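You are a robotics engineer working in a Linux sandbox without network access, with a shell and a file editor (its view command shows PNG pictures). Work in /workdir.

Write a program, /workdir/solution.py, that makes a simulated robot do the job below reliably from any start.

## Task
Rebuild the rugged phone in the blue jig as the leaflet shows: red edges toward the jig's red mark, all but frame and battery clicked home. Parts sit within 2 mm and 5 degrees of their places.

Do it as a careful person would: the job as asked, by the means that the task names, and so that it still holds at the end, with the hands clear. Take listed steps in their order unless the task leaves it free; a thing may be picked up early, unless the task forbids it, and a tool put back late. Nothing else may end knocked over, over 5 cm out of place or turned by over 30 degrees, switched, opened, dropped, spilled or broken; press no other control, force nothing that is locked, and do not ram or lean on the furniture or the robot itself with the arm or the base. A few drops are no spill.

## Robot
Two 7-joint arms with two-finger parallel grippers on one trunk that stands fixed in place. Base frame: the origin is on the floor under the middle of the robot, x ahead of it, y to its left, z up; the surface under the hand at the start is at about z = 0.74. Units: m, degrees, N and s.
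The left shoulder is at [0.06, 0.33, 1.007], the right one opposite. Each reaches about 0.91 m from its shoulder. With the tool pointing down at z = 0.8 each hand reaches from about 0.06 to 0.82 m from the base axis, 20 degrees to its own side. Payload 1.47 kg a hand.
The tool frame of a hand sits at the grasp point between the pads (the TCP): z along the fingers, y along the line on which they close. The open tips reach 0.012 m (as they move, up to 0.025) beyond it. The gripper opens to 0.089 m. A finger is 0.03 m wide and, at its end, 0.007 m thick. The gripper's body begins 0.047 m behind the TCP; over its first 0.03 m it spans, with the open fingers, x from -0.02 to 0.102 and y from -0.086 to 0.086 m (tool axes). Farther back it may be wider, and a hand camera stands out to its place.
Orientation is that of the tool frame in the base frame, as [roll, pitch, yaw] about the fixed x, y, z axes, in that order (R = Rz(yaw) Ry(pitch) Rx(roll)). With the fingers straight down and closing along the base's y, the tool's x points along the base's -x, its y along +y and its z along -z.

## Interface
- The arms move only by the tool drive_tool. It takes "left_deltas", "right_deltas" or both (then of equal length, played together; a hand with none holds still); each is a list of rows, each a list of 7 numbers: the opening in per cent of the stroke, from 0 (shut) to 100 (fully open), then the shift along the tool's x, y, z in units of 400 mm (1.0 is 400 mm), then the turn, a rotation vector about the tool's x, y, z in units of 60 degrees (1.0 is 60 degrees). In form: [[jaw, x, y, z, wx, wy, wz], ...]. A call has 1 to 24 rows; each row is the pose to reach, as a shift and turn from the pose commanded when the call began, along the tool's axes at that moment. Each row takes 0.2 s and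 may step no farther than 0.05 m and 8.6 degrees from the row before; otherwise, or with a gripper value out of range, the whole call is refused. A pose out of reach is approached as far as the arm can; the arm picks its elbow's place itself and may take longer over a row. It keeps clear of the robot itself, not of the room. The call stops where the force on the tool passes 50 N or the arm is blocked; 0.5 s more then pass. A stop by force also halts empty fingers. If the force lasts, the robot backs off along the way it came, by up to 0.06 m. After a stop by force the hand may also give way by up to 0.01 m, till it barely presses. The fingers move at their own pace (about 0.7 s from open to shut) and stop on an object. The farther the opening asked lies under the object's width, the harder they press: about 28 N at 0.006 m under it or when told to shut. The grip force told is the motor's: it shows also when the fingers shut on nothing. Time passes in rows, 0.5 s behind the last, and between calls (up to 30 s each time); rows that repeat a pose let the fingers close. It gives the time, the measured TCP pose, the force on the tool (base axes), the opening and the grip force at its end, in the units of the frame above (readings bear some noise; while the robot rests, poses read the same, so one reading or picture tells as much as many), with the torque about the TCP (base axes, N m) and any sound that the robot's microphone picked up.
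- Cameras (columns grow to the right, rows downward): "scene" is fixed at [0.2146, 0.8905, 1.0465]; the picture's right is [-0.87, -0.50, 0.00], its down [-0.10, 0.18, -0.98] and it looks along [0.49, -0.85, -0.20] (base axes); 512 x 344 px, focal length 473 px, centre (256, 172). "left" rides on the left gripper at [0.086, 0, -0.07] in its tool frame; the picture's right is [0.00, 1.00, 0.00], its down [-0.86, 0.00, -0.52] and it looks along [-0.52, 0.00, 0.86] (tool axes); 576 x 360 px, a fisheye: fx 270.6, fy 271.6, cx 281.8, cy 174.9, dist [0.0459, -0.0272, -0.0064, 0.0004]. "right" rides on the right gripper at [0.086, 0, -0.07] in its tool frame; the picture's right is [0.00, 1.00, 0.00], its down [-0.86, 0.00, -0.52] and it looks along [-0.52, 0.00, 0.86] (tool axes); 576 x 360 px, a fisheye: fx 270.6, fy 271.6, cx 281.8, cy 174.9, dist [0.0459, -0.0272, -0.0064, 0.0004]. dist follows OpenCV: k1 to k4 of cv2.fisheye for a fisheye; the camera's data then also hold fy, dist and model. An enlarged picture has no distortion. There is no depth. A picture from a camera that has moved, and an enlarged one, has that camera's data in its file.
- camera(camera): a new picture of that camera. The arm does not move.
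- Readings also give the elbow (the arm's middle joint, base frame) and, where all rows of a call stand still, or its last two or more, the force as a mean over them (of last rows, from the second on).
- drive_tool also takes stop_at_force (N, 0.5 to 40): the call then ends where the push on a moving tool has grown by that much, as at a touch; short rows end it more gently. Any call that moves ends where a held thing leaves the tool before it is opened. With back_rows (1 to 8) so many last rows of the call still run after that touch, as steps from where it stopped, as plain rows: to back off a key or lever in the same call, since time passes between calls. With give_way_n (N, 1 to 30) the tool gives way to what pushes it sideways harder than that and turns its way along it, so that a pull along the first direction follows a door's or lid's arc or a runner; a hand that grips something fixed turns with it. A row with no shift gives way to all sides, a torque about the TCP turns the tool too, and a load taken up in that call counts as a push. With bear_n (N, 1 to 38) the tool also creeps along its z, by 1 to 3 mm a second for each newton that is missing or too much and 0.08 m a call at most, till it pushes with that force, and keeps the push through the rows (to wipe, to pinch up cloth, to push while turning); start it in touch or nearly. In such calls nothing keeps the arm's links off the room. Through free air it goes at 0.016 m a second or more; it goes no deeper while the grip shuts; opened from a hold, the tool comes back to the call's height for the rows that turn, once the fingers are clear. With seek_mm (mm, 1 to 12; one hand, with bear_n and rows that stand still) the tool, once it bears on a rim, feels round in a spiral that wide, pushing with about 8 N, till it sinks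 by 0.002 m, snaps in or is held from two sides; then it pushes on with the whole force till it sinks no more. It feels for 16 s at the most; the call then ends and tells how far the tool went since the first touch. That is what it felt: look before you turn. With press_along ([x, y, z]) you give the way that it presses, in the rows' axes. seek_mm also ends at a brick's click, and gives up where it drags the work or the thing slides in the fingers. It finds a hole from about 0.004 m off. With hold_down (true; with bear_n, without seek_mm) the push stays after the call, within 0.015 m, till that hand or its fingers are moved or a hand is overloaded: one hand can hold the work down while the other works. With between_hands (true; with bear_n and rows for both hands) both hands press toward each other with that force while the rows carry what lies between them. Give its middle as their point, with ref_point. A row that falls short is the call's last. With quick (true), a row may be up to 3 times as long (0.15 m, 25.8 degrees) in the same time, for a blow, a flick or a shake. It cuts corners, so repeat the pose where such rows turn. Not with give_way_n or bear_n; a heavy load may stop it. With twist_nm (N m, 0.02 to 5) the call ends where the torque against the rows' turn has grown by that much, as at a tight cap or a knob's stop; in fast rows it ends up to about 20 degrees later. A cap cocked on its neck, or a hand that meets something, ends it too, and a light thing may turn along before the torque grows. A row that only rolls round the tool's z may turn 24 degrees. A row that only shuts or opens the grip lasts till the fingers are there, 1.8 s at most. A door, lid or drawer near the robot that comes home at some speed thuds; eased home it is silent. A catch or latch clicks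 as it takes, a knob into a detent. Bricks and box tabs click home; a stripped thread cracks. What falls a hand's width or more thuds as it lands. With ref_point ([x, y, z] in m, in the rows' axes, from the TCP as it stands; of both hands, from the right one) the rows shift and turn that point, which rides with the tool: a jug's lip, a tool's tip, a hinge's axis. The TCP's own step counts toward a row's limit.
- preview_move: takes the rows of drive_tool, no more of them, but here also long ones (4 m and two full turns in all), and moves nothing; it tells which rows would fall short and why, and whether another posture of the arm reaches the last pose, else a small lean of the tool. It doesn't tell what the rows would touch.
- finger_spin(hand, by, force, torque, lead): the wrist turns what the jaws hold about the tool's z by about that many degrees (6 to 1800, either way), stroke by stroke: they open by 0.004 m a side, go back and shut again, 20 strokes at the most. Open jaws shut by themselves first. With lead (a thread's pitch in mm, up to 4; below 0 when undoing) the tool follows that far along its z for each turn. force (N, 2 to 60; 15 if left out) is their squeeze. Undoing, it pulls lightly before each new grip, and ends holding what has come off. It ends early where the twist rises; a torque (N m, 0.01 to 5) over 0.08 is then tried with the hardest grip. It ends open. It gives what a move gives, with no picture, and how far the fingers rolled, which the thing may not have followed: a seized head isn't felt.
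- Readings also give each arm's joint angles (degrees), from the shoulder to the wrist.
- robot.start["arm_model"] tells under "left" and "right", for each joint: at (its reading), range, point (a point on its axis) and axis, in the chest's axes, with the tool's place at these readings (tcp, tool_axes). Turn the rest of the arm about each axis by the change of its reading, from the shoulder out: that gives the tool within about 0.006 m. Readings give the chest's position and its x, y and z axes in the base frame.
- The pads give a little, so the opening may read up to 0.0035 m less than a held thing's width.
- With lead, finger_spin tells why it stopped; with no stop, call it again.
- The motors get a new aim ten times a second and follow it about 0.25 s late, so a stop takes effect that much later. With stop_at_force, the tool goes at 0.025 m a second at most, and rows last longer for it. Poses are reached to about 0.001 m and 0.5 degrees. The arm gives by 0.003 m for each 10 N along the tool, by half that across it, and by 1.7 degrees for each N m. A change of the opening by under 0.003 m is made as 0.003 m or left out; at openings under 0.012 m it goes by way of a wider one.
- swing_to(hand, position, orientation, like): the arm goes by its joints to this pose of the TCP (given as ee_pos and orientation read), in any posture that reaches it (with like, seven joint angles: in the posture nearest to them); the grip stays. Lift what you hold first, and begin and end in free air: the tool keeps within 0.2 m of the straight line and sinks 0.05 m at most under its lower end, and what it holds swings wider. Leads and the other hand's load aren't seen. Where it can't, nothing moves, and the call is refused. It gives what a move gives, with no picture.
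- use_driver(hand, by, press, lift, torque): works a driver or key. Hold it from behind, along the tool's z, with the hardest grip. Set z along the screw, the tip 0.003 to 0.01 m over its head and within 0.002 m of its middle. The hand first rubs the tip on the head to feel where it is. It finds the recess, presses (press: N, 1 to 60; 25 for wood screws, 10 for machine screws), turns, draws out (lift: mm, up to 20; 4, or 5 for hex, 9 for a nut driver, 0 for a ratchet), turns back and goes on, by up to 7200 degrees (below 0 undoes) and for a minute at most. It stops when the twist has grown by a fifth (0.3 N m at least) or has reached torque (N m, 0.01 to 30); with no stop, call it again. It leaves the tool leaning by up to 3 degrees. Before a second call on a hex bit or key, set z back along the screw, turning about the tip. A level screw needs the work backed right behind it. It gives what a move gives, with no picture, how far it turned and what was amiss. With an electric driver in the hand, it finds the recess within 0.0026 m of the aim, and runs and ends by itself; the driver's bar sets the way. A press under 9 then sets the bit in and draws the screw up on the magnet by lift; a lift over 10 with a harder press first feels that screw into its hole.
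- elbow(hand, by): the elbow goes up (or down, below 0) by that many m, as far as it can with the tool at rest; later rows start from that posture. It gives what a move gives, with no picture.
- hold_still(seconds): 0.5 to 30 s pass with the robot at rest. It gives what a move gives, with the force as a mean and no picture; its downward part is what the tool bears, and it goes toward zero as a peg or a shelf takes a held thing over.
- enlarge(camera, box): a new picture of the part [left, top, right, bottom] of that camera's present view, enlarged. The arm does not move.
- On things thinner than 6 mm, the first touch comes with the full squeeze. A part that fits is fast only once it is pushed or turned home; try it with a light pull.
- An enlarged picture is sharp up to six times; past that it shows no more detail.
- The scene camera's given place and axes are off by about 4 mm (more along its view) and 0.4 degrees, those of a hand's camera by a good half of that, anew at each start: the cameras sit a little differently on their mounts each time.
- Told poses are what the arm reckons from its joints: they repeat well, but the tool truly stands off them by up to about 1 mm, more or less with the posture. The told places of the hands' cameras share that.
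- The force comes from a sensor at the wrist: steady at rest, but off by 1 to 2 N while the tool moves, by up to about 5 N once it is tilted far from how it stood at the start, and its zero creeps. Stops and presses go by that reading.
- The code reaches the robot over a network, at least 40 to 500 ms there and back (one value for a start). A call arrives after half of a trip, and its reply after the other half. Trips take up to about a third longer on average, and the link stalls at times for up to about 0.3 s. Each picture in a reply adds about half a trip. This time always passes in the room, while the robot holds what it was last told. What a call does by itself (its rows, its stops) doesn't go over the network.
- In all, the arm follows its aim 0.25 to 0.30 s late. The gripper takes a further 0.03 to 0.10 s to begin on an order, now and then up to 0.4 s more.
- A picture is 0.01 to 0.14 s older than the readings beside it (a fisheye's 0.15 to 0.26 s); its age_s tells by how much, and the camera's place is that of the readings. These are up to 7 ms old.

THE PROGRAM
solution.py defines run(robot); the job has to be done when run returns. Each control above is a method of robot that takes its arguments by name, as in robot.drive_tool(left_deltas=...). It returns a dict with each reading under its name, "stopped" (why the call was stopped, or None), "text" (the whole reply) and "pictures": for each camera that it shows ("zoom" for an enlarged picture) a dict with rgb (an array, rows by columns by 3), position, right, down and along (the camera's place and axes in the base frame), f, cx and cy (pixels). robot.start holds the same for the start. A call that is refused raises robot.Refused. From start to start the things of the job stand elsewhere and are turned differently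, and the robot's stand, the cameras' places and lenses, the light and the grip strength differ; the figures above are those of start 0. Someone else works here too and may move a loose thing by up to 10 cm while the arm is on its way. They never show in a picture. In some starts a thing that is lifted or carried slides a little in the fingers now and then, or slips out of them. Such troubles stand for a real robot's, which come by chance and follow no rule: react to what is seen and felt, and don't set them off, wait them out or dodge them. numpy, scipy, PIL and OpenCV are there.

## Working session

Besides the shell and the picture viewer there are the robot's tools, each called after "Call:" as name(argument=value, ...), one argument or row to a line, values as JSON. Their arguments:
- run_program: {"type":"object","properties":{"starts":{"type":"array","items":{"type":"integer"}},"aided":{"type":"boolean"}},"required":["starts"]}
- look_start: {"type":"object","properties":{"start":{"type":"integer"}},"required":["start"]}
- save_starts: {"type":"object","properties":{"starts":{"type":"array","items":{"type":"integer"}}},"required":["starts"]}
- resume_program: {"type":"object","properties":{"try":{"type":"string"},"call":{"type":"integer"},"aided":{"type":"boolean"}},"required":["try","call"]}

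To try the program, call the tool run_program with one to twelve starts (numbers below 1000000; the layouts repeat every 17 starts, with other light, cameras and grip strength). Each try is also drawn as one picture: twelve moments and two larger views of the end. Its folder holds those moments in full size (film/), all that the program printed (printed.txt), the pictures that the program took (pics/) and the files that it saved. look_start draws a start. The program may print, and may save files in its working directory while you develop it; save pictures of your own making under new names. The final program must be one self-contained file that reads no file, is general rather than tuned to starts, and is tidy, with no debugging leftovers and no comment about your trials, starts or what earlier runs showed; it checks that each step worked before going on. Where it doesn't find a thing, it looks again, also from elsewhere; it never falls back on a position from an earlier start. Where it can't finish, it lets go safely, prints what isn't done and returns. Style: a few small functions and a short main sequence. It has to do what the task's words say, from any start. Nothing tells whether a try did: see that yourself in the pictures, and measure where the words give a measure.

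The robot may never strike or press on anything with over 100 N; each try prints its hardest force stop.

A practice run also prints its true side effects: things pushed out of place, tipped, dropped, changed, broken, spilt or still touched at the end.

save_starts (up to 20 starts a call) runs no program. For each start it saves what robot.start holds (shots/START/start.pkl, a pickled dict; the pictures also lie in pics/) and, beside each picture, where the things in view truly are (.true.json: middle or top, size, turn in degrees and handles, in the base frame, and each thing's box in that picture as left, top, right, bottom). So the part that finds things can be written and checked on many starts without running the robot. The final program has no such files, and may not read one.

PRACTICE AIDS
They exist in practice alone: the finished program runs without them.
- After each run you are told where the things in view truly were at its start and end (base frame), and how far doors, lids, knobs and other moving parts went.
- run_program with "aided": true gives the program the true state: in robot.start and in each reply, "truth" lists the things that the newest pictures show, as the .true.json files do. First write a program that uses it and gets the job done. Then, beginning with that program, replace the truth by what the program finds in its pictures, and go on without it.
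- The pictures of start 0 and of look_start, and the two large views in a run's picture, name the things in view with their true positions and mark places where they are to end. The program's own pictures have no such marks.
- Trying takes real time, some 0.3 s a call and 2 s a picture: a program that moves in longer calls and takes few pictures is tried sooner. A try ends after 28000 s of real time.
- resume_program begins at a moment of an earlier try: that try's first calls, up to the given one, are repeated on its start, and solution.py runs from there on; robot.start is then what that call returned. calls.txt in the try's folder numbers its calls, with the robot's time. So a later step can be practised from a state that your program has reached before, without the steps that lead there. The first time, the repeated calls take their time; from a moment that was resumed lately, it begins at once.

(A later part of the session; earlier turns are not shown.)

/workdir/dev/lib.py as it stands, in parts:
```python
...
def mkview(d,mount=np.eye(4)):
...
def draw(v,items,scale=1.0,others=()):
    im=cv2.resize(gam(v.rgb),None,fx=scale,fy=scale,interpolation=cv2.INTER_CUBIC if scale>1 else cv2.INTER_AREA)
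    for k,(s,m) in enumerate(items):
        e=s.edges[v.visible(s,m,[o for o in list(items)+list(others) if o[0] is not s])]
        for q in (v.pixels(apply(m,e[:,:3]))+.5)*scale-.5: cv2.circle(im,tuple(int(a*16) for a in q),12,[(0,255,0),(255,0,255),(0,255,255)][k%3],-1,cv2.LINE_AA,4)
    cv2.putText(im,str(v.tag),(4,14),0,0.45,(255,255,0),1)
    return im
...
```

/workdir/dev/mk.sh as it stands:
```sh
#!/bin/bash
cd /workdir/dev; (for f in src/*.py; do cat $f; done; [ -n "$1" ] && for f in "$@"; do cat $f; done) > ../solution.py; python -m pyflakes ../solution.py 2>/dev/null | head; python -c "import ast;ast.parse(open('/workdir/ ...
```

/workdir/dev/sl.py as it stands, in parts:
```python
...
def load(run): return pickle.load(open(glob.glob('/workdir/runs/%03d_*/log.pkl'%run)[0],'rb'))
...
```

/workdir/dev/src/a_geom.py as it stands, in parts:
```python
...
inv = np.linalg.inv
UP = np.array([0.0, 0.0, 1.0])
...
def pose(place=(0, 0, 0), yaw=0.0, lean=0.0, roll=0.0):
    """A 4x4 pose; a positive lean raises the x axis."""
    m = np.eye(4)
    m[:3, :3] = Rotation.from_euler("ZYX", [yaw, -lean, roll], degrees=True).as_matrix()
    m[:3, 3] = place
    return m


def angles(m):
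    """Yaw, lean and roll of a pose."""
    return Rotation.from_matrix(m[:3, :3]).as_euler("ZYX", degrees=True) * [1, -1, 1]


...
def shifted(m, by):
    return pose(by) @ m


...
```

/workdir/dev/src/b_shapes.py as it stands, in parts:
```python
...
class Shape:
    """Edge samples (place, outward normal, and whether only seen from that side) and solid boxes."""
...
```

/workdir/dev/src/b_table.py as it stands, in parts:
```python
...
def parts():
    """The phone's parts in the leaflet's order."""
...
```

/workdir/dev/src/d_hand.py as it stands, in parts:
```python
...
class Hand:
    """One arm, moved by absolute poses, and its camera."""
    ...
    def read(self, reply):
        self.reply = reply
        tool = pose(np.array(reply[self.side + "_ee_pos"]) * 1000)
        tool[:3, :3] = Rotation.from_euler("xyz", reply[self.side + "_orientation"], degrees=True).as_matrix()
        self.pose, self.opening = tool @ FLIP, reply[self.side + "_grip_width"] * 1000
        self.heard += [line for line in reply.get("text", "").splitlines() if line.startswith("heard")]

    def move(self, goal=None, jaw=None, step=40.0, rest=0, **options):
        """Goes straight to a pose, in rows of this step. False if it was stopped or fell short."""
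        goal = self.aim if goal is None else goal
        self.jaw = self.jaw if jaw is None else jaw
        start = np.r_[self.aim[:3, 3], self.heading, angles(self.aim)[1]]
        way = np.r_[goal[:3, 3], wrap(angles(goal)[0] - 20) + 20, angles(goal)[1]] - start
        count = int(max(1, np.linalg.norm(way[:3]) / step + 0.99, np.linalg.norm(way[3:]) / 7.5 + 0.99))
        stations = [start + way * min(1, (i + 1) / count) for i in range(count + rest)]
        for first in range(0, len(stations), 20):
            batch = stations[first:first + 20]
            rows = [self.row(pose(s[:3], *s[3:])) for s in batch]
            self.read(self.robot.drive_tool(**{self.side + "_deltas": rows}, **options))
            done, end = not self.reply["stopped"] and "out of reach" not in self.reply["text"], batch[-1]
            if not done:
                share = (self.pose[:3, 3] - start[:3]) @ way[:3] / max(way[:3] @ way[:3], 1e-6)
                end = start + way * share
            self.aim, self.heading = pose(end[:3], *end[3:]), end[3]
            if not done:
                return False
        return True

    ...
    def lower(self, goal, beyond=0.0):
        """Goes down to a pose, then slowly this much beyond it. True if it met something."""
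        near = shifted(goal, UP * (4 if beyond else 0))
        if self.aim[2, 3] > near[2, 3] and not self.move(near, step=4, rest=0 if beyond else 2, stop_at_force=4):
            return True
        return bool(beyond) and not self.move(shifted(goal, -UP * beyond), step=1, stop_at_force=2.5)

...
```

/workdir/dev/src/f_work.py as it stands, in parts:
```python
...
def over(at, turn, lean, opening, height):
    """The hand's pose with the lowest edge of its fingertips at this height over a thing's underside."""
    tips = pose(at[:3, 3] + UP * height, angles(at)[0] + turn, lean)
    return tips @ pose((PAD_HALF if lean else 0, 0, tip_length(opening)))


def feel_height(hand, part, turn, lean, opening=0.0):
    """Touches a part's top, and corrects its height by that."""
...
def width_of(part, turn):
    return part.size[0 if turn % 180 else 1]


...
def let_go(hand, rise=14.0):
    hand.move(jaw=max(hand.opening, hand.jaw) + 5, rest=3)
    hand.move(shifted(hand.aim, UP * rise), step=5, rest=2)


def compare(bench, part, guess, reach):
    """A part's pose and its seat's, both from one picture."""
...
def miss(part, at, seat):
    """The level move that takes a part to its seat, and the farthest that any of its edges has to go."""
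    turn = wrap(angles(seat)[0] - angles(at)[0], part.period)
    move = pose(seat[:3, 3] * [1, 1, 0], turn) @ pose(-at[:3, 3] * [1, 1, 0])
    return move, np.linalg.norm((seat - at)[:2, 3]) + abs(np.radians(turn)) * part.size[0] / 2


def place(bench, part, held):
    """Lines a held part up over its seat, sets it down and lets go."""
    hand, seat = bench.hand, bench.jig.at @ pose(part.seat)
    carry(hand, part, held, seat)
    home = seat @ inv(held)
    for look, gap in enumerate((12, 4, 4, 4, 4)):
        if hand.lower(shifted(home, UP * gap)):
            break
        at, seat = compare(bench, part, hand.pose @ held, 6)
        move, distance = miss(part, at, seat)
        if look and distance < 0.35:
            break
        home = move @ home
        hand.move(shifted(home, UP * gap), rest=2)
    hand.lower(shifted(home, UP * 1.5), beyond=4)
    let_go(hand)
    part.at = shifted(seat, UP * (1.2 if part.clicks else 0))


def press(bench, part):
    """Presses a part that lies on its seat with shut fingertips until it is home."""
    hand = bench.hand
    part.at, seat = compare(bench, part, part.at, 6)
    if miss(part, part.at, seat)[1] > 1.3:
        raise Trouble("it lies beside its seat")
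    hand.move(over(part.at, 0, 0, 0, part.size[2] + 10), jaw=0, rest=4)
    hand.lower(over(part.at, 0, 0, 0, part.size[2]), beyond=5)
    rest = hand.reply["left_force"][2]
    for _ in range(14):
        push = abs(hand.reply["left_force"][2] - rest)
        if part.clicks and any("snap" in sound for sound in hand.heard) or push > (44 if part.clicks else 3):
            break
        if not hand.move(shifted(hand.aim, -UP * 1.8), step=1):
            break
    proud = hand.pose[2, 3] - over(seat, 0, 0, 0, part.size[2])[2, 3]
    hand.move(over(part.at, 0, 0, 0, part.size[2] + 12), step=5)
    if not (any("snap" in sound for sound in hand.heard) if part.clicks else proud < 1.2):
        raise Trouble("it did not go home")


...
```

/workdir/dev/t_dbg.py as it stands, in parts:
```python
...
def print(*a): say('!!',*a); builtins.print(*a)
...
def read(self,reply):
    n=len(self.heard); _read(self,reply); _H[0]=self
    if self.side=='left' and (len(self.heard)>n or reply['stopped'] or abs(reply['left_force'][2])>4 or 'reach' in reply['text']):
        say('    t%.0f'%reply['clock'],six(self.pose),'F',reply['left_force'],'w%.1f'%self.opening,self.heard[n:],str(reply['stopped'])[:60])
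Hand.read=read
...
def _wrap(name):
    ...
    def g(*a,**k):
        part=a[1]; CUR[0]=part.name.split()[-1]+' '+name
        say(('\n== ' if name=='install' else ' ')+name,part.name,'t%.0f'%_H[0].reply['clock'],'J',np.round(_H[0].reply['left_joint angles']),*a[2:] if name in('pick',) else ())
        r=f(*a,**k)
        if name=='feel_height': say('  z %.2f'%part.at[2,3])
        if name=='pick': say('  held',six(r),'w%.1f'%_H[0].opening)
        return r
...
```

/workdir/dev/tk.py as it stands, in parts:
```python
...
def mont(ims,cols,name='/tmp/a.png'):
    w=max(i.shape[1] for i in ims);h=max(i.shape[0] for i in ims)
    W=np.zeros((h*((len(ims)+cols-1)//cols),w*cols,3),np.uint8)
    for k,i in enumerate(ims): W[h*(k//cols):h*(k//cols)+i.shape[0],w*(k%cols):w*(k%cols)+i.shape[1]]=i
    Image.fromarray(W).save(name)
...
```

```bash
cd /workdir/dev; head -c 7000 ../runs/020_start4/dbg.txt; tail -1 ../runs/020_start4/dbg.txt
cat >> lib.py <<'E'
def loaddbg(run,start='*'):
    out=[]
    for d in pickle.load(open(glob.glob('/workdir/runs/%03d_start%s/log.pkl'%(run,start))[0],'rb')):
        d['rgb']=cv2.imdecode(d['rgb'],1); v=mkview(d); v.fits=[(Shape(e,b),g,r) for e,b,g,r in d['fits']]; v.mount=d['mount']; out.append(v)
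    return out
E
cat > sd.py <<'E'
from lib import *
import sys
V=loaddbg(int(sys.argv[1]),sys.argv[2]); cols=int(sys.argv[3]); size=int(sys.argv[4])
mont([draw(V[abs(int(i))],[(s,r) for s,g,r in V[int(i)].fits] if int(i)>0 else [],size/576) for i in sys.argv[5:]],cols)
E
```

```text
  rec all 0.66 [522. 212. 751. -90.] | 0.21 [524. 152. 751. -90.] | 0.12 [718. 566. 751.   4.] | 0.11 [ 652.  578.  751. -170.]
  rec #16 0.81 [522. 212. 751.  90.]
 feel_height jig t63 J [-23. -16.  38. 139.   4.  24.  14.]
    t74 [522.4 212.5 776.4  89.8  -0.    0.1] F [-0.3, -0.1, 0.3] w0.0 [] stopped in row 5 (left hand): the force on the tool changed 
  z 752.30
  #17 measure [525.53 206.35 753.74  89.82  -0.1   -0.02] d [-5.65 -3.53  1.44 -0.18] 0.70 0.88
  #18 measure [521.85 208.32 754.75  89.78   0.21   0.04] d [-3.68  0.15  2.45 -0.22] 0.71 0.84
  #19 measure [523.8  212.32 753.96  89.74   0.    -0.14] d [ 0.32 -1.8   1.66 -0.26] 0.69 0.87
  #20 measure [527.52 210.67 754.01  89.73  -0.4   -0.12] d [-1.33 -5.52  1.71 -0.27] 0.74 0.94
  fit [524.6  209.3  752.3   89.82  -0.02  -0.  ] 0.85 [-0.3   0.1  -0.27  0.   -0.1  -0.01]

== install screen frame t93 J [ 37.  11. -23. 125.   6.  45. -80.]
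  rec all 0.71 [644. 230. 740.  85.] | 0.31 [866. -22. 740. 180.] | 0.30 [822. 330. 740.  91.] | 0.30 [766.  64. 740.  91.]
  rec #21 0.78 [644. 229. 740.  86.]
 pick screen frame t100 J [ 37.   0. -26. 125. -13.  25.  22.] 0.0
 feel_height screen frame t100 J [ 37.   0. -26. 125. -13.  25.  22.]
    t111 [644.1 228.9 770.6  85.9   0.1  -0.1] F [-0.2, 0.5, 0.5] w0.0 [] stopped in row 6 (left hand): the force on the tool changed 
  z 740.20
  #22 measure [643.69 229.87 740.28  85.37   0.01  -0.  ] d [ 1.04  0.39  0.08 -0.53] 0.89 0.95
  held [  0.12   0.   -22.92  -0.03  -0.09   0.1 ] w60.0
 place screen frame t123 J [ 32.  40. -26.  97.  22.  48.  81.]
  #23 measure [524.25 209.14 764.04  89.82  -0.19   0.17] d [-0.34  0.11  0.07 -0.05] 0.79 0.94
  #23 measure [524.98 209.34 752.42  89.84   0.    -0.  ] d [ 0.04 -0.37  0.12  0.01] 0.72 0.77
  miss 0.78 [-0.21  0.73 11.62 -0.02 -0.19  0.17]
  #24 measure [524.99 209.57 756.45  89.83  -0.18   0.17] d [-0.01  0.47  0.08 -0.04] 0.79 0.94
  #24 measure [524.58 209.47 752.38  89.97  -0.03   0.  ] d [0.16 0.03 0.08 0.15] 0.71 0.65
  miss 0.61 [ 0.1  -0.42  4.07 -0.14 -0.15  0.17]
  #25 measure [524.98 209.55 756.29  89.82  -0.1    0.16] d [-0.13  0.48  0.11 -0.05] 0.78 0.93
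  #25 measure [524.57 209.52 752.38  89.97  -0.03   0.  ] d [0.22 0.03 0.08 0.14] 0.70 0.65
  miss 0.60 [ 0.03 -0.41  3.91 -0.14 -0.07  0.16]
  #26 measure [524.12 209.15 756.24  89.81  -0.19   0.19] d [-0.43  0.34  0.07 -0.06] 0.81 0.95
  #26 measure [524.88 209.25 752.46  89.87  -0.     0.  ] d [-0.05 -0.28  0.16  0.04] 0.72 0.69
  miss 0.84 [-0.1   0.76  3.79 -0.06 -0.18  0.19]
  #27 measure [525.18 209.45 755.74  89.82  -0.2    0.17] d [-0.33  0.18  0.07 -0.05] 0.77 0.94
  #27 measure [524.96 209.36 752.44  89.87  -0.01   0.  ] d [ 0.06 -0.36  0.14  0.05] 0.74 0.73
  miss 0.30 [ 0.1  -0.22  3.3  -0.05 -0.19  0.17]
    t144 [525.4 209.9 775.1  89.9  -0.    0.1] F [0.0, 0.2, 0.0] w60.0 [] stopped in row 6 (left hand): the force on the tool changed 
 press screen frame t148 J [ 44.  21. -29. 126.  17.  37.  93.]
  #28 measure [525.08 209.57 752.41  89.97  -0.14   0.01] d [ 0.22 -0.12 -0.03  0.1 ] 0.87 0.97
  #28 measure [524.8  209.37 752.46  89.85  -0.01   0.  ] d [ 0.07 -0.2   0.16  0.03] 0.73 0.74
  miss 0.51 [ 0.21 -0.28 -0.04  0.12 -0.13  0.01]
    t154 [525.4 209.7 782.5  90.   -0.    0. ] F [-0.8, 0.5, 3.0] w0.0 [] stopped in row 8 (left hand): the force on the tool changed 
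    t156 [525.6 209.6 782.4  89.9  -0.    0. ] F [-1.7, 0.4, 4.9] w0.0 [] None
    t157 [525.7 209.6 782.4  89.9  -0.    0. ] F [-2.8, 0.8, 7.2] w0.0 [] None

== install logic board t159 J [ 44.  20. -30. 126.  16.  38.  93.]
  rec all 0.52 [507.  37. 751.  86.] | 0.23 [484.  40. 751.  86.] | 0.21 [528.  37. 751.  90.] | 0.16 [517. 125. 751.  -4.]
  rec #29 0.64 [508.  37. 751.  85.]
 pick logic board t166 J [ 59.  -0. -22. 123. -32.  36.  59.] 0.0
 feel_height logic board t166 J [ 59.  -0. -22. 123. -32.  36.  59.]
    t177 [508.1  37.1 780.5  85.3   0.2  -0. ] F [0.2, -0.2, 0.9] w0.0 [] stopped in row 6 (left hand): the force on the tool changed 
  z 751.70
  #30 measure [507.87  37.39 751.88  85.79  -0.05  -0.01] d [ 0.18 -0.04  0.18  0.56] 0.71 0.91
  held [ -0.11   0.   -25.81  -0.01  -0.15   0.29] w47.1
 place logic board t189 J [ 54.  28. -22. 113.  15.  41. 109.]
    t196 [524.7 253.2 797.1  89.7  -0.    0.1] F [-0.1, 0.2, 0.4] w44.1 [] stopped in row 8 (left hand): the held thing left the tool; 
    t198 [524.7 253.3 789.4  89.7  -0.    0.1] F [0.0, -0.1, 0.2] w44.1 [] stopped in row 3 (left hand): the force on the tool changed 
 press logic board t202 J [ 38.  17. -29. 128.  14.  38.  89.]
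  #31 measure [518.62 253.69 760.39  90.46   0.06   1.87] d [0.36 6.12 0.01 0.63] 0.63 0.87
  #31 measure [525.   209.31 752.38  89.98   0.    -0.  ] d [ 0.01 -0.4   0.08  0.15] 0.80 0.86
  miss 6.61 [0.38 6.4  1.11 0.48 0.06 1.87]
!! logic board: it lies beside its seat
  rec #32 0.64 [519. 253. 760.  90.]
 pick logic board t211 J [ 46. -19. -35. 140. -34.  28.  36.] 0.0
 feel_height logic board t211 J [ 46. -19. -35. 140. -34.  28.  36.]
    t221 [518.9 252.5 789.   89.6   0.1   0.1] F [-0.3, 0.0, 0.6] w0.0 [] stopped in row 7 (left hand): the force on the tool changed 
  z 760.20
  #33 measure [518.58 253.33 760.39  90.61   0.01   2.11] d [0.39 0.05 0.18 0.9 ] 0.75 0.85
    t231 [520.  253.1 786.9  90.3  -0.2  -0.6] F [-0.1, 0.0, 5.0] w44.1 [] None
!! logic board: it is not in the fingers
  rec #34 0.63 [525. 253. 760.  90.]
 pick logic board t241 J [ 46. -19. -36. 140. -34.  28.  35.] 0.0
 feel_height logic board t241 J [ 46. -19. -36. 140. -34.  28.  35.]
    t252 [525.6 253.6 788.9  89.8   0.1   0.1] F [-0.4, -0.1, 0.6] w0.0 [] stopped in row 6 (left hand): the force on the tool changed 
  z 760.10
  #35 measure [525.77 253.95 760.12  88.32  -0.12   2.01] d [ 0.61 -0.5   0.04 -1.55] 0.67 0.68
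    t263 [526.1 253.8 783.4  88.3  -0.2   0.2] F [0.0, 0.3, 0.2] w52.8 [] stopped in row 5 (left hand): the held thing left the tool; 
!! logic board: it is not in the fingers
  rec #36 0.63 [525. 254. 760.  90.]
 pick logic board t272 J [ 43. -16. -33. 139. -30.  27.  32.] 0.0
 feel_height logic board t272 J [ 43. -16. -33. 139. -30.  27.  32.]
    t282 [525.8 253.9 788.7  89.9  -0.1  -0. ] F [-0.1, 0.0, 1.4] w0.0 [] stopped in row 6 (left hand): the force on the tool changed 
  z 759.90
  #37 measure [525.14 253.84 759.92  88.35  -0.18   1.9 ] d [-0.1  -0.11  0.03 -1.68] 0.68 0.68
    t291 [526.3 253.9 785.7  88.7  -0.2  -0.1] F [-0.5, -0.5, 2.4] w47.5 [] stopped in row 1 (left hand): the force on the tool passed i
  held [  0.01   0.   -25.78  -0.35   0.02   2.  ] w47.5
 place logic board t293 J [ 37.  18. -28. 128.  14.  37.  88.]
  #38 measure [523.97 251.83 771.46  85.97  -0.33   1.24] d [-1.24  0.82  0.01 -3.78] 0.44 0.52
  #38 measure [524.18 208.9  752.28  89.76  -0.05  -0.01] d [-0.4   0.42 -0.01 -0.06] 0.66 0.62
  miss 2.74 [-1.09  0.39 12.32 -3.8  -0.28  1.26]
  #39 measure [524.17 253.14 763.68  89.73  -0.58   1.1 ] d [-1.29  0.7   0.03 -3.73] 0.43 0.47
  #39 measure [524.27 2real 273.0490474700928 cpu 19.691934957
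```

```bash
cd /workdir/dev; python sd.py 20 4 3 500 22 27 28 30 31 35; grep -n "logic" -A12 ../runs/009_start13/printed.txt | cut -c1-220 | head -40; cat e1.py | head -40
```

```text
7:logic down p [441.6  30.6 774.9] err [ 0.05 -0.23  0.31] [-0.   0.1  0.2] F [-0.2, -0.2, -0.2] T [0.03, -0.02, 0.0] w 0.0604 0.0 t 35.2 | 
8-shut p [441.6  30.7 775.2] err [ 0.05 -0.13  0.61] [-0.   0.1  0.2] F [0.1, -0.1, 0.3] T [0.02, 0.0, 0.0] w 0.05 26.8 t 37.5 | 
9-lift p [441.7  30.7 789.4] err [ 0.15 -0.13 -0.19] [-0.   0.1  0.2] F [0.0, 0.1, -0.5] T [-0.01, 0.0, -0.01] w 0.05 27.0 t 39.4 | 
10-hover p [524.  254.2 786.4] err [ 0.23 -0.4  -0.19] [-0.1  -0.1  -0.17] F [-0.1, -0.2, -0.2] T [0.03, -0.01, 0.0] w 0.05 27.1 t 44.5 | 
11-touch [523.77 254.6  780.59] p [524.2 254.2 783.5] err [ 0.43 -0.4   5.91] [-0.1  -0.   -0.17] F [0.1, -0.3, 0.0] T [0.04, 0.01, -0.01] w 0.05 26.1 t 46.5 | stopped in row 5 (left hand): the force on the tool changed 
12-push p [525.2 254.1 783.5] err [ 1.  -0.1 12. ] [ 0.   -0.   -0.17] F [0.2, 0.5, 1.1] T [-0.02, 0.06, 0.0] w 0.05 27.1 t 49.9 | stopped in row 12 (left hand): the force on the tool changed by as much as was asked; the
13-open p [523.9 254.7 782.5] err [-1.3  0.6 -1. ] [ 0.   -0.   -0.17] F [0.1, 0.1, 0.0] T [-0.03, 0.02, 0.0] w 0.0596 0.1 t 51.6 | 
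def move(robot,L,name,W,grip,tgt,turn=0,op=10):
    x,y,z,a=P13[name]; yaw=a-180+turn; p=np.array([x,y,z+grip+tip(W)])
    L.go([*L.p[:2],830]); L.go([x,y,830],yaw,w=W+op); L.go(p+UP*8,hold=2); L.go(p,step=4,hold=2,stop_at_force=4,tag=name+' down')
    zoom_at(robot,L,[x,y,z+3],50 if W<30 else 90,name+' open')
    L.go(w=max(0,W-8),hold=5,tag='shut')
    L.go(p+UP*15,step=5,hold=3,tag='lift')
    zoom_at(robot,L,[x,y,z+18],50 if W<30 else 90,name+' held')
    L.go([x,y,830]); q=tgt+UP*(grip+tip(W)); L.go([*q[:2],830],P13['jig'][3]-180+turn)
    L.go(q+UP*6,hold=4,tag='hover')
    zoom_at(robot,L,tgt+UP*5,50 if W<30 else 90,name+' hover')
    L.go(q-UP*3,step=1,stop_at_force=3,tag='touch %s'%q)
    zoom_at(robot,L,tgt+UP*5,50 if W<30 else 90,name+' touch')
    return q
def run(robot):
    L=Arm(robot,'left'); Rr=Arm(robot,'right')
    Rr.go([300,-300,1060])
    L.go([570,200,900],-90)
    q=move(robot,L,'frame',60,1.5,J(0,0,0))
    L.go(w=70,hold=3,tag='open'); L.go(L.p+UP*30,hold=3); zoom_at(robot,L,J(0,0,0),120,'frame done')
    q=move(robot,L,'logic',50,0.7,J(44,0,5))
    L.go(L.p-UP*12,step=1,stop_at_force=25,tag='push')
    L.go(w=60,hold=3,tag='open'); L.go(L.p+UP*30,hold=3); zoom_at(robot,L,J(44,0,5),90,'logic done')
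```

View /tmp/a.png

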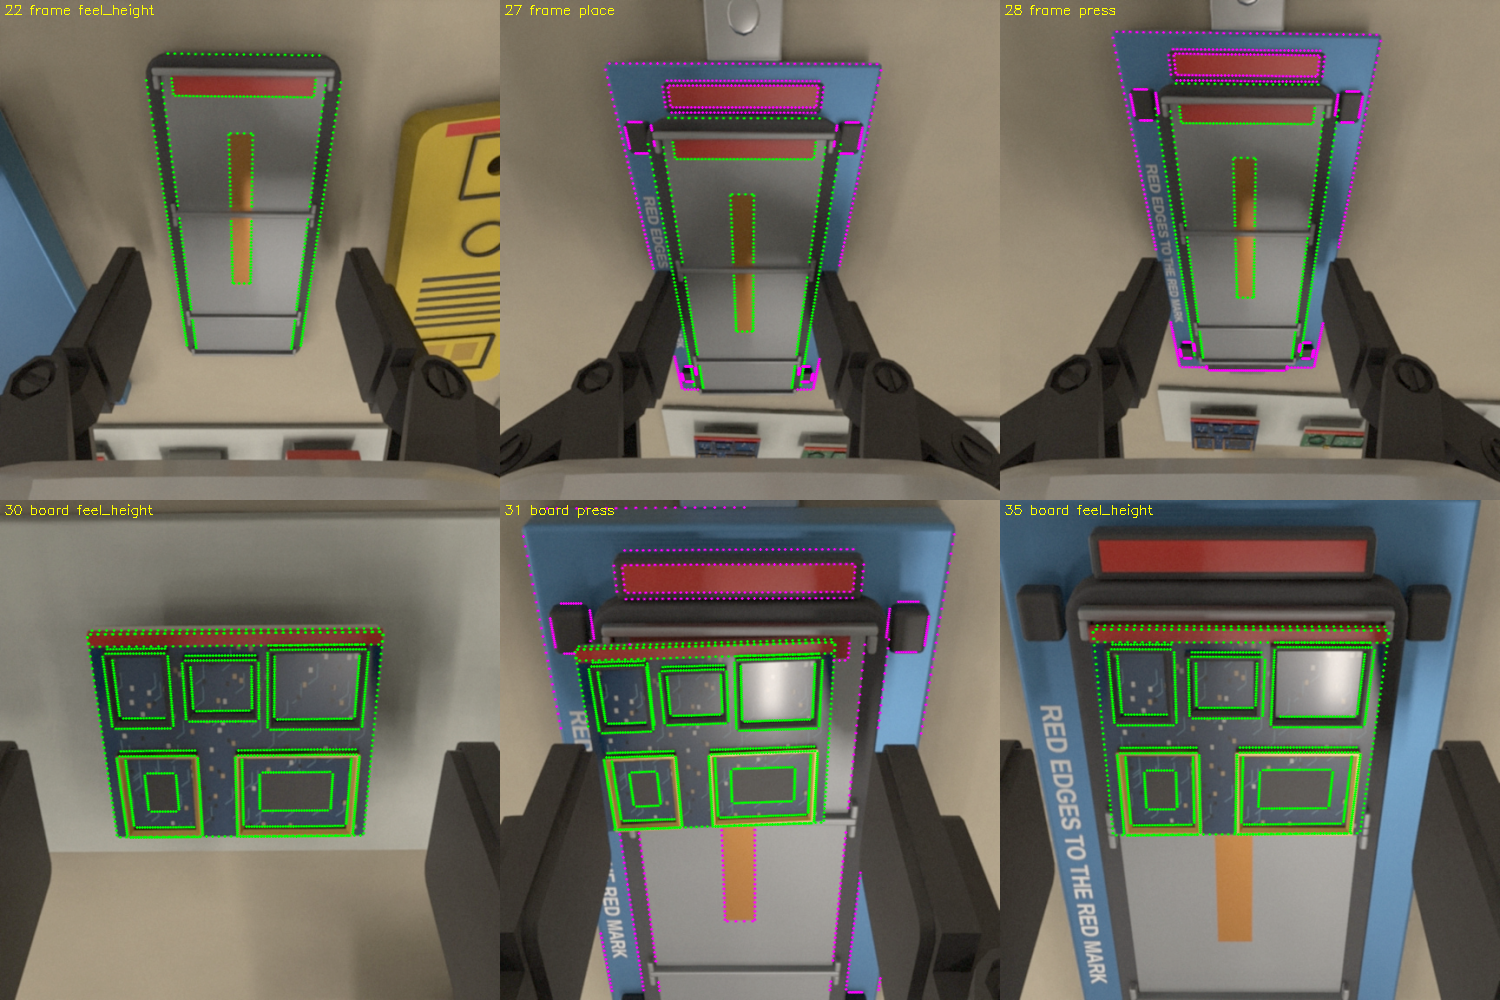

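```bash
cd /workdir/dev; cat > t_pos.py <<'E'
def six(m): return np.r_[m[:3,3],angles(m)]
np.set_printoptions(suppress=True,precision=2,linewidth=200)
def run(robot):
    Hand(robot,'right').move(pose((300,-300,1060),180))
    h=Hand(robot,'left'); rs=np.random.RandomState(0); F=open('dbg.txt','w')
    def err(): return six(h.pose)[:4]-six(h.aim)[:4]
    def say(*a): print(*a,file=F,flush=True)
    for hd in (90,0):
        P=np.array([525,230,800.])
        h.move(pose(P+UP*30,hd),jaw=0,rest=3); say('arrive',err(),np.round(h.reply['left_joint angles']))
        for mode in ('side','updown','updown_slow','circle','long rest'):
            E=[]
            for i in range(10):
                g=pose(P+[*rs.uniform(-.7,.7,2),0],hd)
                if mode=='side': h.move(g,rest=2)
                if mode=='long rest': h.move(g,rest=10)
                if mode=='updown': h.move(shifted(g,UP*8),step=8); h.move(g,step=4,rest=2,stop_at_force=4)
                if mode=='updown_slow': h.move(shifted(g,UP*5),step=8); h.move(g,step=1,rest=2,stop_at_force=4)
                if mode=='circle': h.move(shifted(g,[3,3,6]),step=8); h.move(g,step=3,rest=2)
                E.append(err())
            E=np.array(E); say(hd,mode,'mean',E.mean(0),'std',E.std(0),'\n x',E[:,0],'\n y',E[:,1],'\n z',E[:,2])
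    h.move(pose((525,210,800),90),rest=3)
    for i in range(5):
        b=err(); h.move(pose((525,210,781+0.3*i),90),step=4,stop_at_force=4); h.move(pose((525,210,770),90),step=1,stop_at_force=2.5); z=h.pose[2,3]; f=h.reply['left_force'][2]; t=h.reply['text']
        h.move(rest=3); z2=h.pose[2,3]; f2=h.reply['left_force'][2]
        h.move(pose((525,210,810),90)); h.move(pose((525,210,800),90),step=4,rest=3); say('touch',b,'%.2f %.1f %.2f %.1f'%(z,f,z2,f2),err())
    say([l for l in t.split('\n') if not l.startswith(('left_','right_','chest'))])
E
./mk.sh t_pos.py
```

```text
(no output)
```

Call:
resume_program(
  try="runs/020_start4",
  call=1,
)

```text
start 4: the program ran to its end; ended at 345 s after 191 calls; force stops 0; side effects: none; picture: runs/021_start4/film.png
truly, at the start (base frame, m): screen frame middle [0.644, 0.23, 0.744], turned -94.0 degrees; thick battery middle [0.682, 0.026, 0.755], turned -94.0 degrees; logic board middle [0.508, 0.038, 0.753], turned -94.0 degrees; charging board middle [0.593, 0.032, 0.753], turned -94.0 degrees; main camera middle [0.439, 0.416, 0.754], turned -91.0 degrees; wide camera middle [0.438, 0.364, 0.754], turned -91.0 degrees; earpiece middle [0.495, 0.415, 0.754], turned -91.0 degrees; large shield middle [0.494, 0.363, 0.753], turned -91.0 degrees; small shield middle [0.551, 0.414, 0.753], turned -91.0 degrees; loudspeaker middle [0.55, 0.362, 0.754], turned -91.0 degrees; vibration motor middle [0.607, 0.413, 0.754], turned -91.0 degrees; back shell middle [0.737, 0.209, 0.747], turned -86.0 degrees; lens cover middle [0.606, 0.361, 0.753], turned -91.0 degrees; finger sensor middle [0.663, 0.412, 0.753], turned -91.0 degrees; card hatch middle [0.662, 0.36, 0.753], turned -91.0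 degrees; screw pot middle [0.506, 0.497, 0.752], turned -90.0 degrees
truly, at the end (base frame, m): screen frame middle [0.644, 0.23, 0.744], turned -94.0 degrees; thick battery middle [0.682, 0.026, 0.755], turned -94.0 degrees; logic board middle [0.508, 0.038, 0.753], turned -94.0 degrees; charging board middle [0.593, 0.032, 0.753], turned -94.0 degrees; main camera middle [0.439, 0.416, 0.754], turned -91.0 degrees; wide camera middle [0.438, 0.364, 0.754], turned -91.0 degrees; earpiece middle [0.495, 0.415, 0.754], turned -91.0 degrees; large shield middle [0.494, 0.363, 0.753], turned -91.0 degrees; small shield middle [0.551, 0.414, 0.753], turned -91.0 degrees; loudspeaker middle [0.55, 0.362, 0.754], turned -91.0 degrees; vibration motor middle [0.607, 0.413, 0.754], turned -91.0 degrees; back shell middle [0.737, 0.209, 0.747], turned -86.0 degrees; lens cover middle [0.606, 0.361, 0.753], turned -91.0 degrees; finger sensor middle [0.663, 0.412, 0.753], turned -91.0 degrees; card hatch middle [0.662, 0.36, 0.753], turned -91.0 degrees; long parts board middle [0.551, 0.388, 0.745], turned -91.0 degrees
```

```bash
cd /workdir; cat runs/021*/dbg.txt
```

```text
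arrive [0.1 0.2 0.1 0. ] [-43.  23.  57. 125. -27.  46. 122.]
90 side mean [ 0.14  0.03 -0.23  0.1 ] std [0.34 0.29 0.08 0.  ] 
 x [ 0.03  0.06  0.31  0.29  0.85  0.49  0.1  -0.2  -0.23 -0.29] 
 y [ 0.2   0.44  0.3  -0.05 -0.14  0.46 -0.4  -0.22 -0.27 -0.02] 
 z [-0.3 -0.2 -0.2 -0.2 -0.2 -0.3 -0.1 -0.2 -0.2 -0.4]
90 updown mean [0.09 0.26 0.14 0.1 ] std [0.25 0.16 0.16 0.  ] 
 x [ 0.53 -0.05  0.23 -0.   -0.33  0.03  0.46 -0.03  0.14 -0.12] 
 y [0.38 0.01 0.4  0.38 0.32 0.42 0.1  0.04 0.44 0.15] 
 z [ 0.1  0.2  0.4  0.3  0.1 -0.1 -0.1  0.2  0.   0.3]
90 updown_slow mean [0.25 0.33 0.07 0.1 ] std [0.24 0.24 0.33 0.  ] 
 x [ 0.5   0.42  0.27  0.21  0.16  0.    0.62  0.21  0.39 -0.25] 
 y [ 0.49 -0.08  0.46  0.42  0.39  0.49  0.16 -0.13  0.55  0.56] 
 z [ 0.1  0.1 -0.3  0.2  0.3  0.7  0.4 -0.4 -0.2 -0.2]
90 circle mean [ 0.29  0.15 -0.02  0.1 ] std [0.23 0.18 0.26 0.  ] 
 x [0.48 0.28 0.32 0.05 0.83 0.03 0.13 0.07 0.4  0.29] 
 y [ 0.25  0.31  0.08  0.16  0.17 -0.26  0.45  0.05  0.23  0.03] 
 z [ 0.   0.   0.  -0.4 -0.2 -0.3  0.6  0.   0.1  0. ]
90 long rest mean [0.33 0.04 0.15 0.1 ] std [0.28 0.25 0.09 0.  ] 
 x [ 0.35  0.41 -0.09 -0.03  0.89  0.25  0.52  0.49  0.08  0.44] 
 y [-0.38  0.43 -0.17  0.07 -0.    0.27  0.2  -0.26 -0.03  0.29] 
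 z [0.1 0.  0.2 0.2 0.1 0.3 0.3 0.1 0.1 0.1]
arrive [ 0.2  0.3 -0.1  0.1] [-55.  36.  72. 123. -44.  54.  43.]
0 side mean [ 0.09  0.65 -0.18  0.2 ] std [0.35 0.27 0.12 0.  ] 
 x [-0.45  0.57  0.25 -0.23  0.09 -0.13 -0.38  0.46  0.37  0.37] 
 y [1.02 1.05 0.19 0.3  0.67 0.82 0.68 0.74 0.59 0.43] 
 z [-0.2 -0.2  0.   0.  -0.1 -0.1 -0.3 -0.3 -0.3 -0.3]
0 updown mean [0.12 0.28 0.14 0.2 ] std [0.28 0.24 0.16 0.  ] 
 x [ 0.48  0.16  0.11  0.47  0.18  0.23 -0.49  0.2   0.1  -0.21] 
 y [ 0.4   0.4  -0.25  0.48  0.69  0.2   0.08  0.27  0.19  0.3 ] 
 z [ 0.3  0.1  0.1  0.   0.5  0.2  0.2 -0.1  0.1  0. ]
0 updown_slow mean [0.27 0.42 0.3  0.2 ] std [0.18 0.28 0.14 0.  ] 
 x [ 0.54 -0.01  0.37  0.06  0.4   0.19  0.27  0.33  0.47  0.03] 
 y [ 0.59  0.65  0.81  0.21  0.5   0.38  0.54  0.01  0.6  -0.1 ] 
 z [0.1 0.1 0.4 0.3 0.2 0.4 0.5 0.3 0.5 0.2]
0 circle mean [0.08 0.22 0.04 0.2 ] std [0.2  0.14 0.34 0.  ] 
 x [ 0.12 -0.31  0.23 -0.12  0.18 -0.13  0.02  0.29  0.32  0.21] 
 y [ 0.37  0.39  0.1   0.2   0.26  0.32  0.27  0.19 -0.1   0.16] 
 z [-0.3 -0.6  0.2  0.2 -0.3  0.4  0.2  0.6  0.1 -0.1]
0 long rest mean [0.09 0.2  0.22 0.2 ] std [0.37 0.37 0.09 0.  ] 
 x [-0.33  0.19 -0.41  0.15  0.18  0.64  0.54 -0.24  0.48 -0.28] 
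 y [ 0.23 -0.03  0.24  0.27 -0.34 -0.19 -0.12  0.61  0.94  0.39] 
 z [0.2 0.3 0.3 0.3 0.3 0.3 0.1 0.1 0.1 0.2]
touch [ 0.   0.   0.1 -0.1] 776.50 0.4 776.50 0.4 [ 0.6  0.1  0.  -0.1]
touch [ 0.6  0.1  0.  -0.1] 776.60 0.6 776.60 0.3 [ 0.4  0.1 -0.4 -0.1]
touch [ 0.4  0.1 -0.4 -0.1] 776.50 0.2 776.50 0.3 [ 0.3  0.2 -0.6 -0.1]
touch [ 0.3  0.2 -0.6 -0.1] 776.60 0.4 776.60 0.6 [ 0.   0.4  0.3 -0.1]
touch [ 0.   0.4  0.3 -0.1] 776.50 0.5 776.50 0.4 [ 0.   0.2  0.  -0.1]
['clock: 339.9', "left joints allow a turn about the tool's z of: [320.0, -110.0]", "stopped in row 8 (left hand): the force on the tool changed by as much as was asked; the commanded pose now lies on the row's line, as far along as the tool got"]
```

```bash
cd /workdir/dev; python - <<'E'
s=open('src/d_hand.py').read()
s=s.replace('''            if not done:
                return False
        return True
''','''            if not done:
                return False
        if rest and abs(self.reply[self.side + "_force"][2]) < 4:
            error = (self.pose - self.aim)[:3, 3]
            self.aim = shifted(self.aim, error - np.clip(0.6 * error, -0.3, 0.3))
        return True
''')
open('src/d_hand.py','w').write(s)
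s=open('src/f_work.py').read()
a=s.index("    home = seat @ inv(held)\n"); b=s.index("    let_go(hand)\n    part.at = shifted(seat")
s=s[:a]+'''    home = seat @ inv(held)
    home = pose(home[:3, 3], angles(home)[0])
    for gap in (12, 4):
        hand.move(shifted(home, UP * (hand.aim[2, 3] - home[2, 3])))
        hand.lower(shifted(home, UP * gap))
        at, seat = compare(bench, part, hand.pose @ held, 6)
        home = miss(part, at, seat)[0] @ pose((*hand.pose[:2, 3], home[2, 3]), hand.heading)
    for _ in range(4):
        hand.move(shifted(home, UP * 6), step=4, rest=1)
        hand.lower(shifted(home, UP * 1.5), beyond=4)
        if np.linalg.norm((hand.pose - home)[:2, 3]) < 0.5:
            break
'''+s[b:]
a=s.index('''    hand.lower(over(part.at, 0, 0, 0, part.size[2]), beyond=5)'''); b=s.index("    proud = ")
s=s[:a]+'''    hand.lower(over(part.at, 0, 0, 0, part.size[2]), beyond=5)
    for limit in (10, 18, 26, 34, 40, None) if part.clicks else (4,):
        if any("snap" in sound for sound in hand.heard):
            break
        hand.move(shifted(hand.aim, -UP * 24), step=1.2, **{"stop_at_force": limit} if limit else {})
'''+s[b:]
s=s.replace("hand.move(over(part.at, 0, 0, 0, part.size[2] + 12), step=5)","hand.move(over(part.at, 0, 0, 0, part.size[2] + 12), step=5, rest=1)")
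s=s.replace("""    if miss(part, part.at, seat)[1] > 1.3:""","""    if miss(part, part.at, seat)[1] > 2.0:""")
s=s.replace("""    hand.move(over(part.at, 0, 0, 0, part.size[2] + 10), jaw=0, rest=4)""","""    hand.move(over(seat, 0, 0, 0, part.size[2] + 12), jaw=0, rest=4)""")
s=s.replace("hand.lower(over(part.at, 0, 0, 0, part.size[2]), beyond=5)","hand.lower(over(seat, 0, 0, 0, part.size[2] + 1.5), beyond=5)")
s=s.replace("hand.move(over(part.at, 0, 0, 0, part.size[2] + 12), step=5, rest=1)","hand.move(over(seat, 0, 0, 0, part.size[2] + 14), step=5, rest=1)")
open('src/f_work.py','w').write(s)
s=open('t_dbg.py').read()
s=s.replace("""        if name=='pick':""","""        if name=='press':
            a[0].hand.move(jaw=width_of(part,0)+14,rest=4)
            try: say('  HOME'); miss(part,*compare(a[0],part,a[0].jig.at@pose(part.seat),3))
            except Trouble: pass
        if name=='pick':""")
s=s.replace("str(reply['stopped'])[:60])","str(reply['stopped']).split('): ')[-1].replace('the force on the tool changed by as much as was asked; the commanded pose now lies on the row\\'s line, as far along as the tool got','touch')[:70])")
open('t_dbg.py','w').write(s)
E
./mk.sh t_dbg.py
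```

```text
(no output)
```

Call:
run_program(
  starts=[4],
)

```text
start 4: the program ran to its end; ended at 312 s after 154 calls; force stops 0; side effects: none; picture: runs/022_start4/film.png
truly, at the start (base frame, m): screen frame middle [0.644, 0.23, 0.744], turned -94.0 degrees; thick battery middle [0.682, 0.026, 0.755], turned -94.0 degrees; logic board middle [0.508, 0.038, 0.753], turned -94.0 degrees; charging board middle [0.593, 0.032, 0.753], turned -94.0 degrees; main camera middle [0.439, 0.416, 0.754], turned -91.0 degrees; wide camera middle [0.438, 0.364, 0.754], turned -91.0 degrees; earpiece middle [0.495, 0.415, 0.754], turned -91.0 degrees; large shield middle [0.494, 0.363, 0.753], turned -91.0 degrees; small shield middle [0.551, 0.414, 0.753], turned -91.0 degrees; loudspeaker middle [0.55, 0.362, 0.754], turned -91.0 degrees; vibration motor middle [0.607, 0.413, 0.754], turned -91.0 degrees; back shell middle [0.737, 0.209, 0.747], turned -86.0 degrees; lens cover middle [0.606, 0.361, 0.753], turned -91.0 degrees; finger sensor middle [0.663, 0.412, 0.753], turned -91.0 degrees; card hatch middle [0.662, 0.36, 0.753], turned -91.0 degrees; screw pot middle [0.506, 0.497, 0.752], turned -90.0 degrees
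truly, at the end (base frame, m): screen frame middle [0.525, 0.21, 0.756], turned -90.0 degrees; thick battery middle [0.685, 0.025, 0.755], turned -94.0 degrees; logic board middle [0.535, 0.034, 0.752], turned -93.0 degrees; charging board middle [0.595, 0.031, 0.753], turned -94.0 degrees; main camera middle [0.439, 0.416, 0.754], turned -91.0 degrees; wide camera middle [0.438, 0.364, 0.754], turned -91.0 degrees; earpiece middle [0.495, 0.415, 0.754], turned -91.0 degrees; large shield middle [0.494, 0.363, 0.753], turned -91.0 degrees; small shield middle [0.551, 0.414, 0.753], turned -91.0 degrees; loudspeaker middle [0.55, 0.362, 0.754], turned -91.0 degrees; vibration motor middle [0.607, 0.413, 0.754], turned -91.0 degrees; back shell middle [0.737, 0.209, 0.747], turned -86.0 degrees; lens cover middle [0.606, 0.361, 0.753], turned -91.0 degrees; finger sensor middle [0.663, 0.412, 0.753], turned -91.0 degrees; card hatch middle [0.662, 0.36, 0.753], turned -91.0 degrees; microscope head middle [0.564, -0.085, 0.8], turned -90.0 degrees
logic board: it is not in the fingers
logic board: it is not in the fingers
logic board: it is not in the fingers
logic board: it is not in the fingers
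logic board: it is not in the fingers
Stopped: the logic board could not be fitted. Not fitted: logic board, charging board, wide camera, earpiece, main camera, large shield, small shield, vibration motor, loudspeaker, thick battery, back shell, lens cover, finger sensor, card hatch.
```

```bash
cd /workdir/dev; sed -n '/install logic/,$p' ../runs/022_start4/dbg.txt | head -40 | cut -c1-170; python sd.py 22 4 3 500 -26 27 -28 29 -30 31
```

```text
== install logic board t156 J [ 44.  20. -30. 126.  16.  38.  93.]
  rec all 0.52 [507.  37. 751.  86.] | 0.23 [484.  40. 751.  86.] | 0.21 [528.  37. 751.   0.] | 0.15 [516. 126. 751.  -4.]
  rec #27 0.66 [507.  37. 751.  85.]
 pick logic board t164 J [ 59.  -0. -22. 123. -32.  36.  59.] 0.0
 feel_height logic board t164 J [ 59.  -0. -22. 123. -32.  36.  59.]
    t175 [507.6  36.7 780.3  85.2   0.1  -0. ] F [0.3, -0.1, 0.5] w0.0 [] touch
  z 751.50
  #28 measure [507.51  37.36 751.86  85.63  -0.13   0.  ] d [ 0.18 -0.42  0.36  0.4 ] 0.68 0.85
!! logic board: it is not in the fingers
  rec #29 0.66 [516.  37. 752.  85.]
 pick logic board t195 J [ 59.  -0. -22. 123. -32.  36.  59.] 0.0
 feel_height logic board t195 J [ 59.  -0. -22. 123. -32.  36.  59.]
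    t205 [515.9  36.5 780.5  84.8  -0.1   0.2] F [-0.1, 0.2, 0.5] w0.0 [] touch
  z 751.70
  #30 measure [515.94  36.63 751.8   85.53  -0.14  -0.03] d [ 0.04 -0.26  0.1   0.64] 0.74 0.91
!! logic board: it is not in the fingers
  rec #31 0.64 [522.  36. 752.  85.]
 pick logic board t224 J [ 57.   1. -21. 121. -30.  36.  58.] 0.0
 feel_height logic board t224 J [ 57.   1. -21. 121. -30.  36.  58.]
    t235 [522.2  35.8 780.5  84.9  -0.1  -0.1] F [-0.1, 0.1, 0.5] w0.0 [] touch
  z 751.70
  #32 measure [521.81  35.44 751.82  85.58  -0.13  -0.06] d [-0.45  0.03  0.12  0.8 ] 0.73 0.88
!! logic board: it is not in the fingers
  rec #33 0.67 [528.  35. 752.  85.]
 pick logic board t255 J [ 57.   2. -21. 120. -30.  36.  57.] 0.0
 feel_height logic board t255 J [ 57.   2. -21. 120. -30.  36.  57.]
    t266 [528.   34.6 780.5  85.    0.1  -0. ] F [-0.2, 0.0, 0.9] w0.0 [] touch
  z 751.70
  #34 measure [527.23  34.16 751.87  85.3   -0.15  -0.07] d [-0.59  0.47  0.17  0.46] 0.71 0.91
!! logic board: it is not in the fingers
  rec #35 0.68 [531.  33. 752.  85.]
 pick logic board t285 J [ 55.   3. -20. 119. -29.  35.  56.] 0.0
 feel_height logic board t285 J [ 55.   3. -20. 119. -29.  35.  56.]
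    t296 [531.3  33.4 780.5  84.6   0.1   0.1] F [-0.4, 0.0, 0.6] w0.0 [] touch
  z 751.70
  #36 measure [531.64  35.46 751.7   88.62  -0.17  -0.05] d [ 2.1  -0.5   0.    4.07] 0.35 0.34
!! logic board: it is not in the fingers
!! Stopped: the logic board could not be fitted. Not fitted: logic board, charging board, wide camera, earpiece, main camera, large shield, small shield, vibration motor,
real 211.8232226371765 cpu 16.106429625
```

View /tmp/a.png

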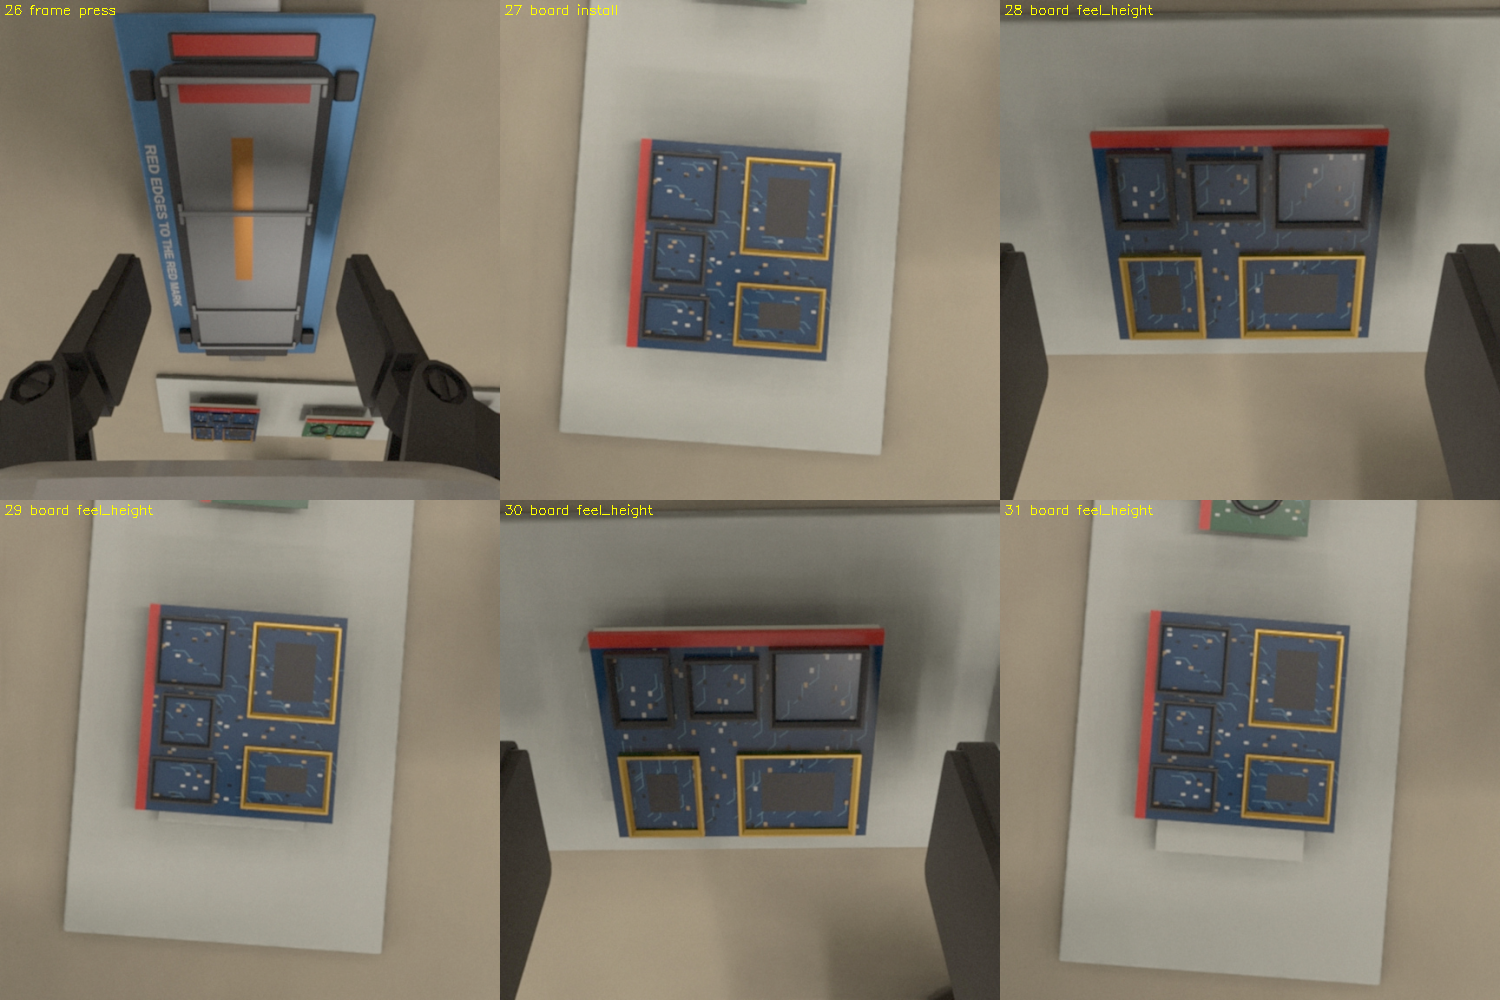

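```bash
cd /workdir/dev; cat > t_grip.py <<'E'
def six(m): return np.r_[m[:3,3],angles(m)]
np.set_printoptions(suppress=True,precision=2,linewidth=200)
def run(robot):
    Hand(robot,'right').move(pose((300,-300,1060),180))
    h=Hand(robot,'left'); F=open('dbg.txt','w')
    def say(*a): print(*a,file=F,flush=True)
    P={p.name:p for p in parts()}
    for n,xy,yaw in (('logic board',(507.6,37.3),85.7),('charging board',(592.5,31.2),85.7),('large shield',(494,363),89),('card hatch',(662,360),89),('wide camera',(438,364),89),('finger sensor',(663,412),89)):
        p=P[n]; p.at=pose((*xy,751.3),yaw); feel_height(h,p,0,0); say(n,'z',p.at[2,3]); W=p.size[1]
        top=3.2 if 'board' in n else min(5.2,p.size[2])
        for ov in (4.5,3.5,3,2.5,2,1.5,1):
            g=over(p.at,0,0,W,top-ov)
            h.move(shifted(over(p.at,0,0,W,p.size[2]+3),UP*0),W+7,rest=3); met=h.lower(g); a=six(h.pose)-six(g)
            h.move(jaw=W-6,rest=4); b=six(h.pose)-six(g)
            say(' overlap',ov,met,'err',a,b[2].round(2),'w %.1f'%h.opening,h.reply['left_grasp_force'],h.reply['left_force'])
            bad=h.opening<W-2
            h.move(jaw=W+7,rest=3)
            if bad: break
E
./mk.sh t_grip.py
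```

```text
(no output)
```

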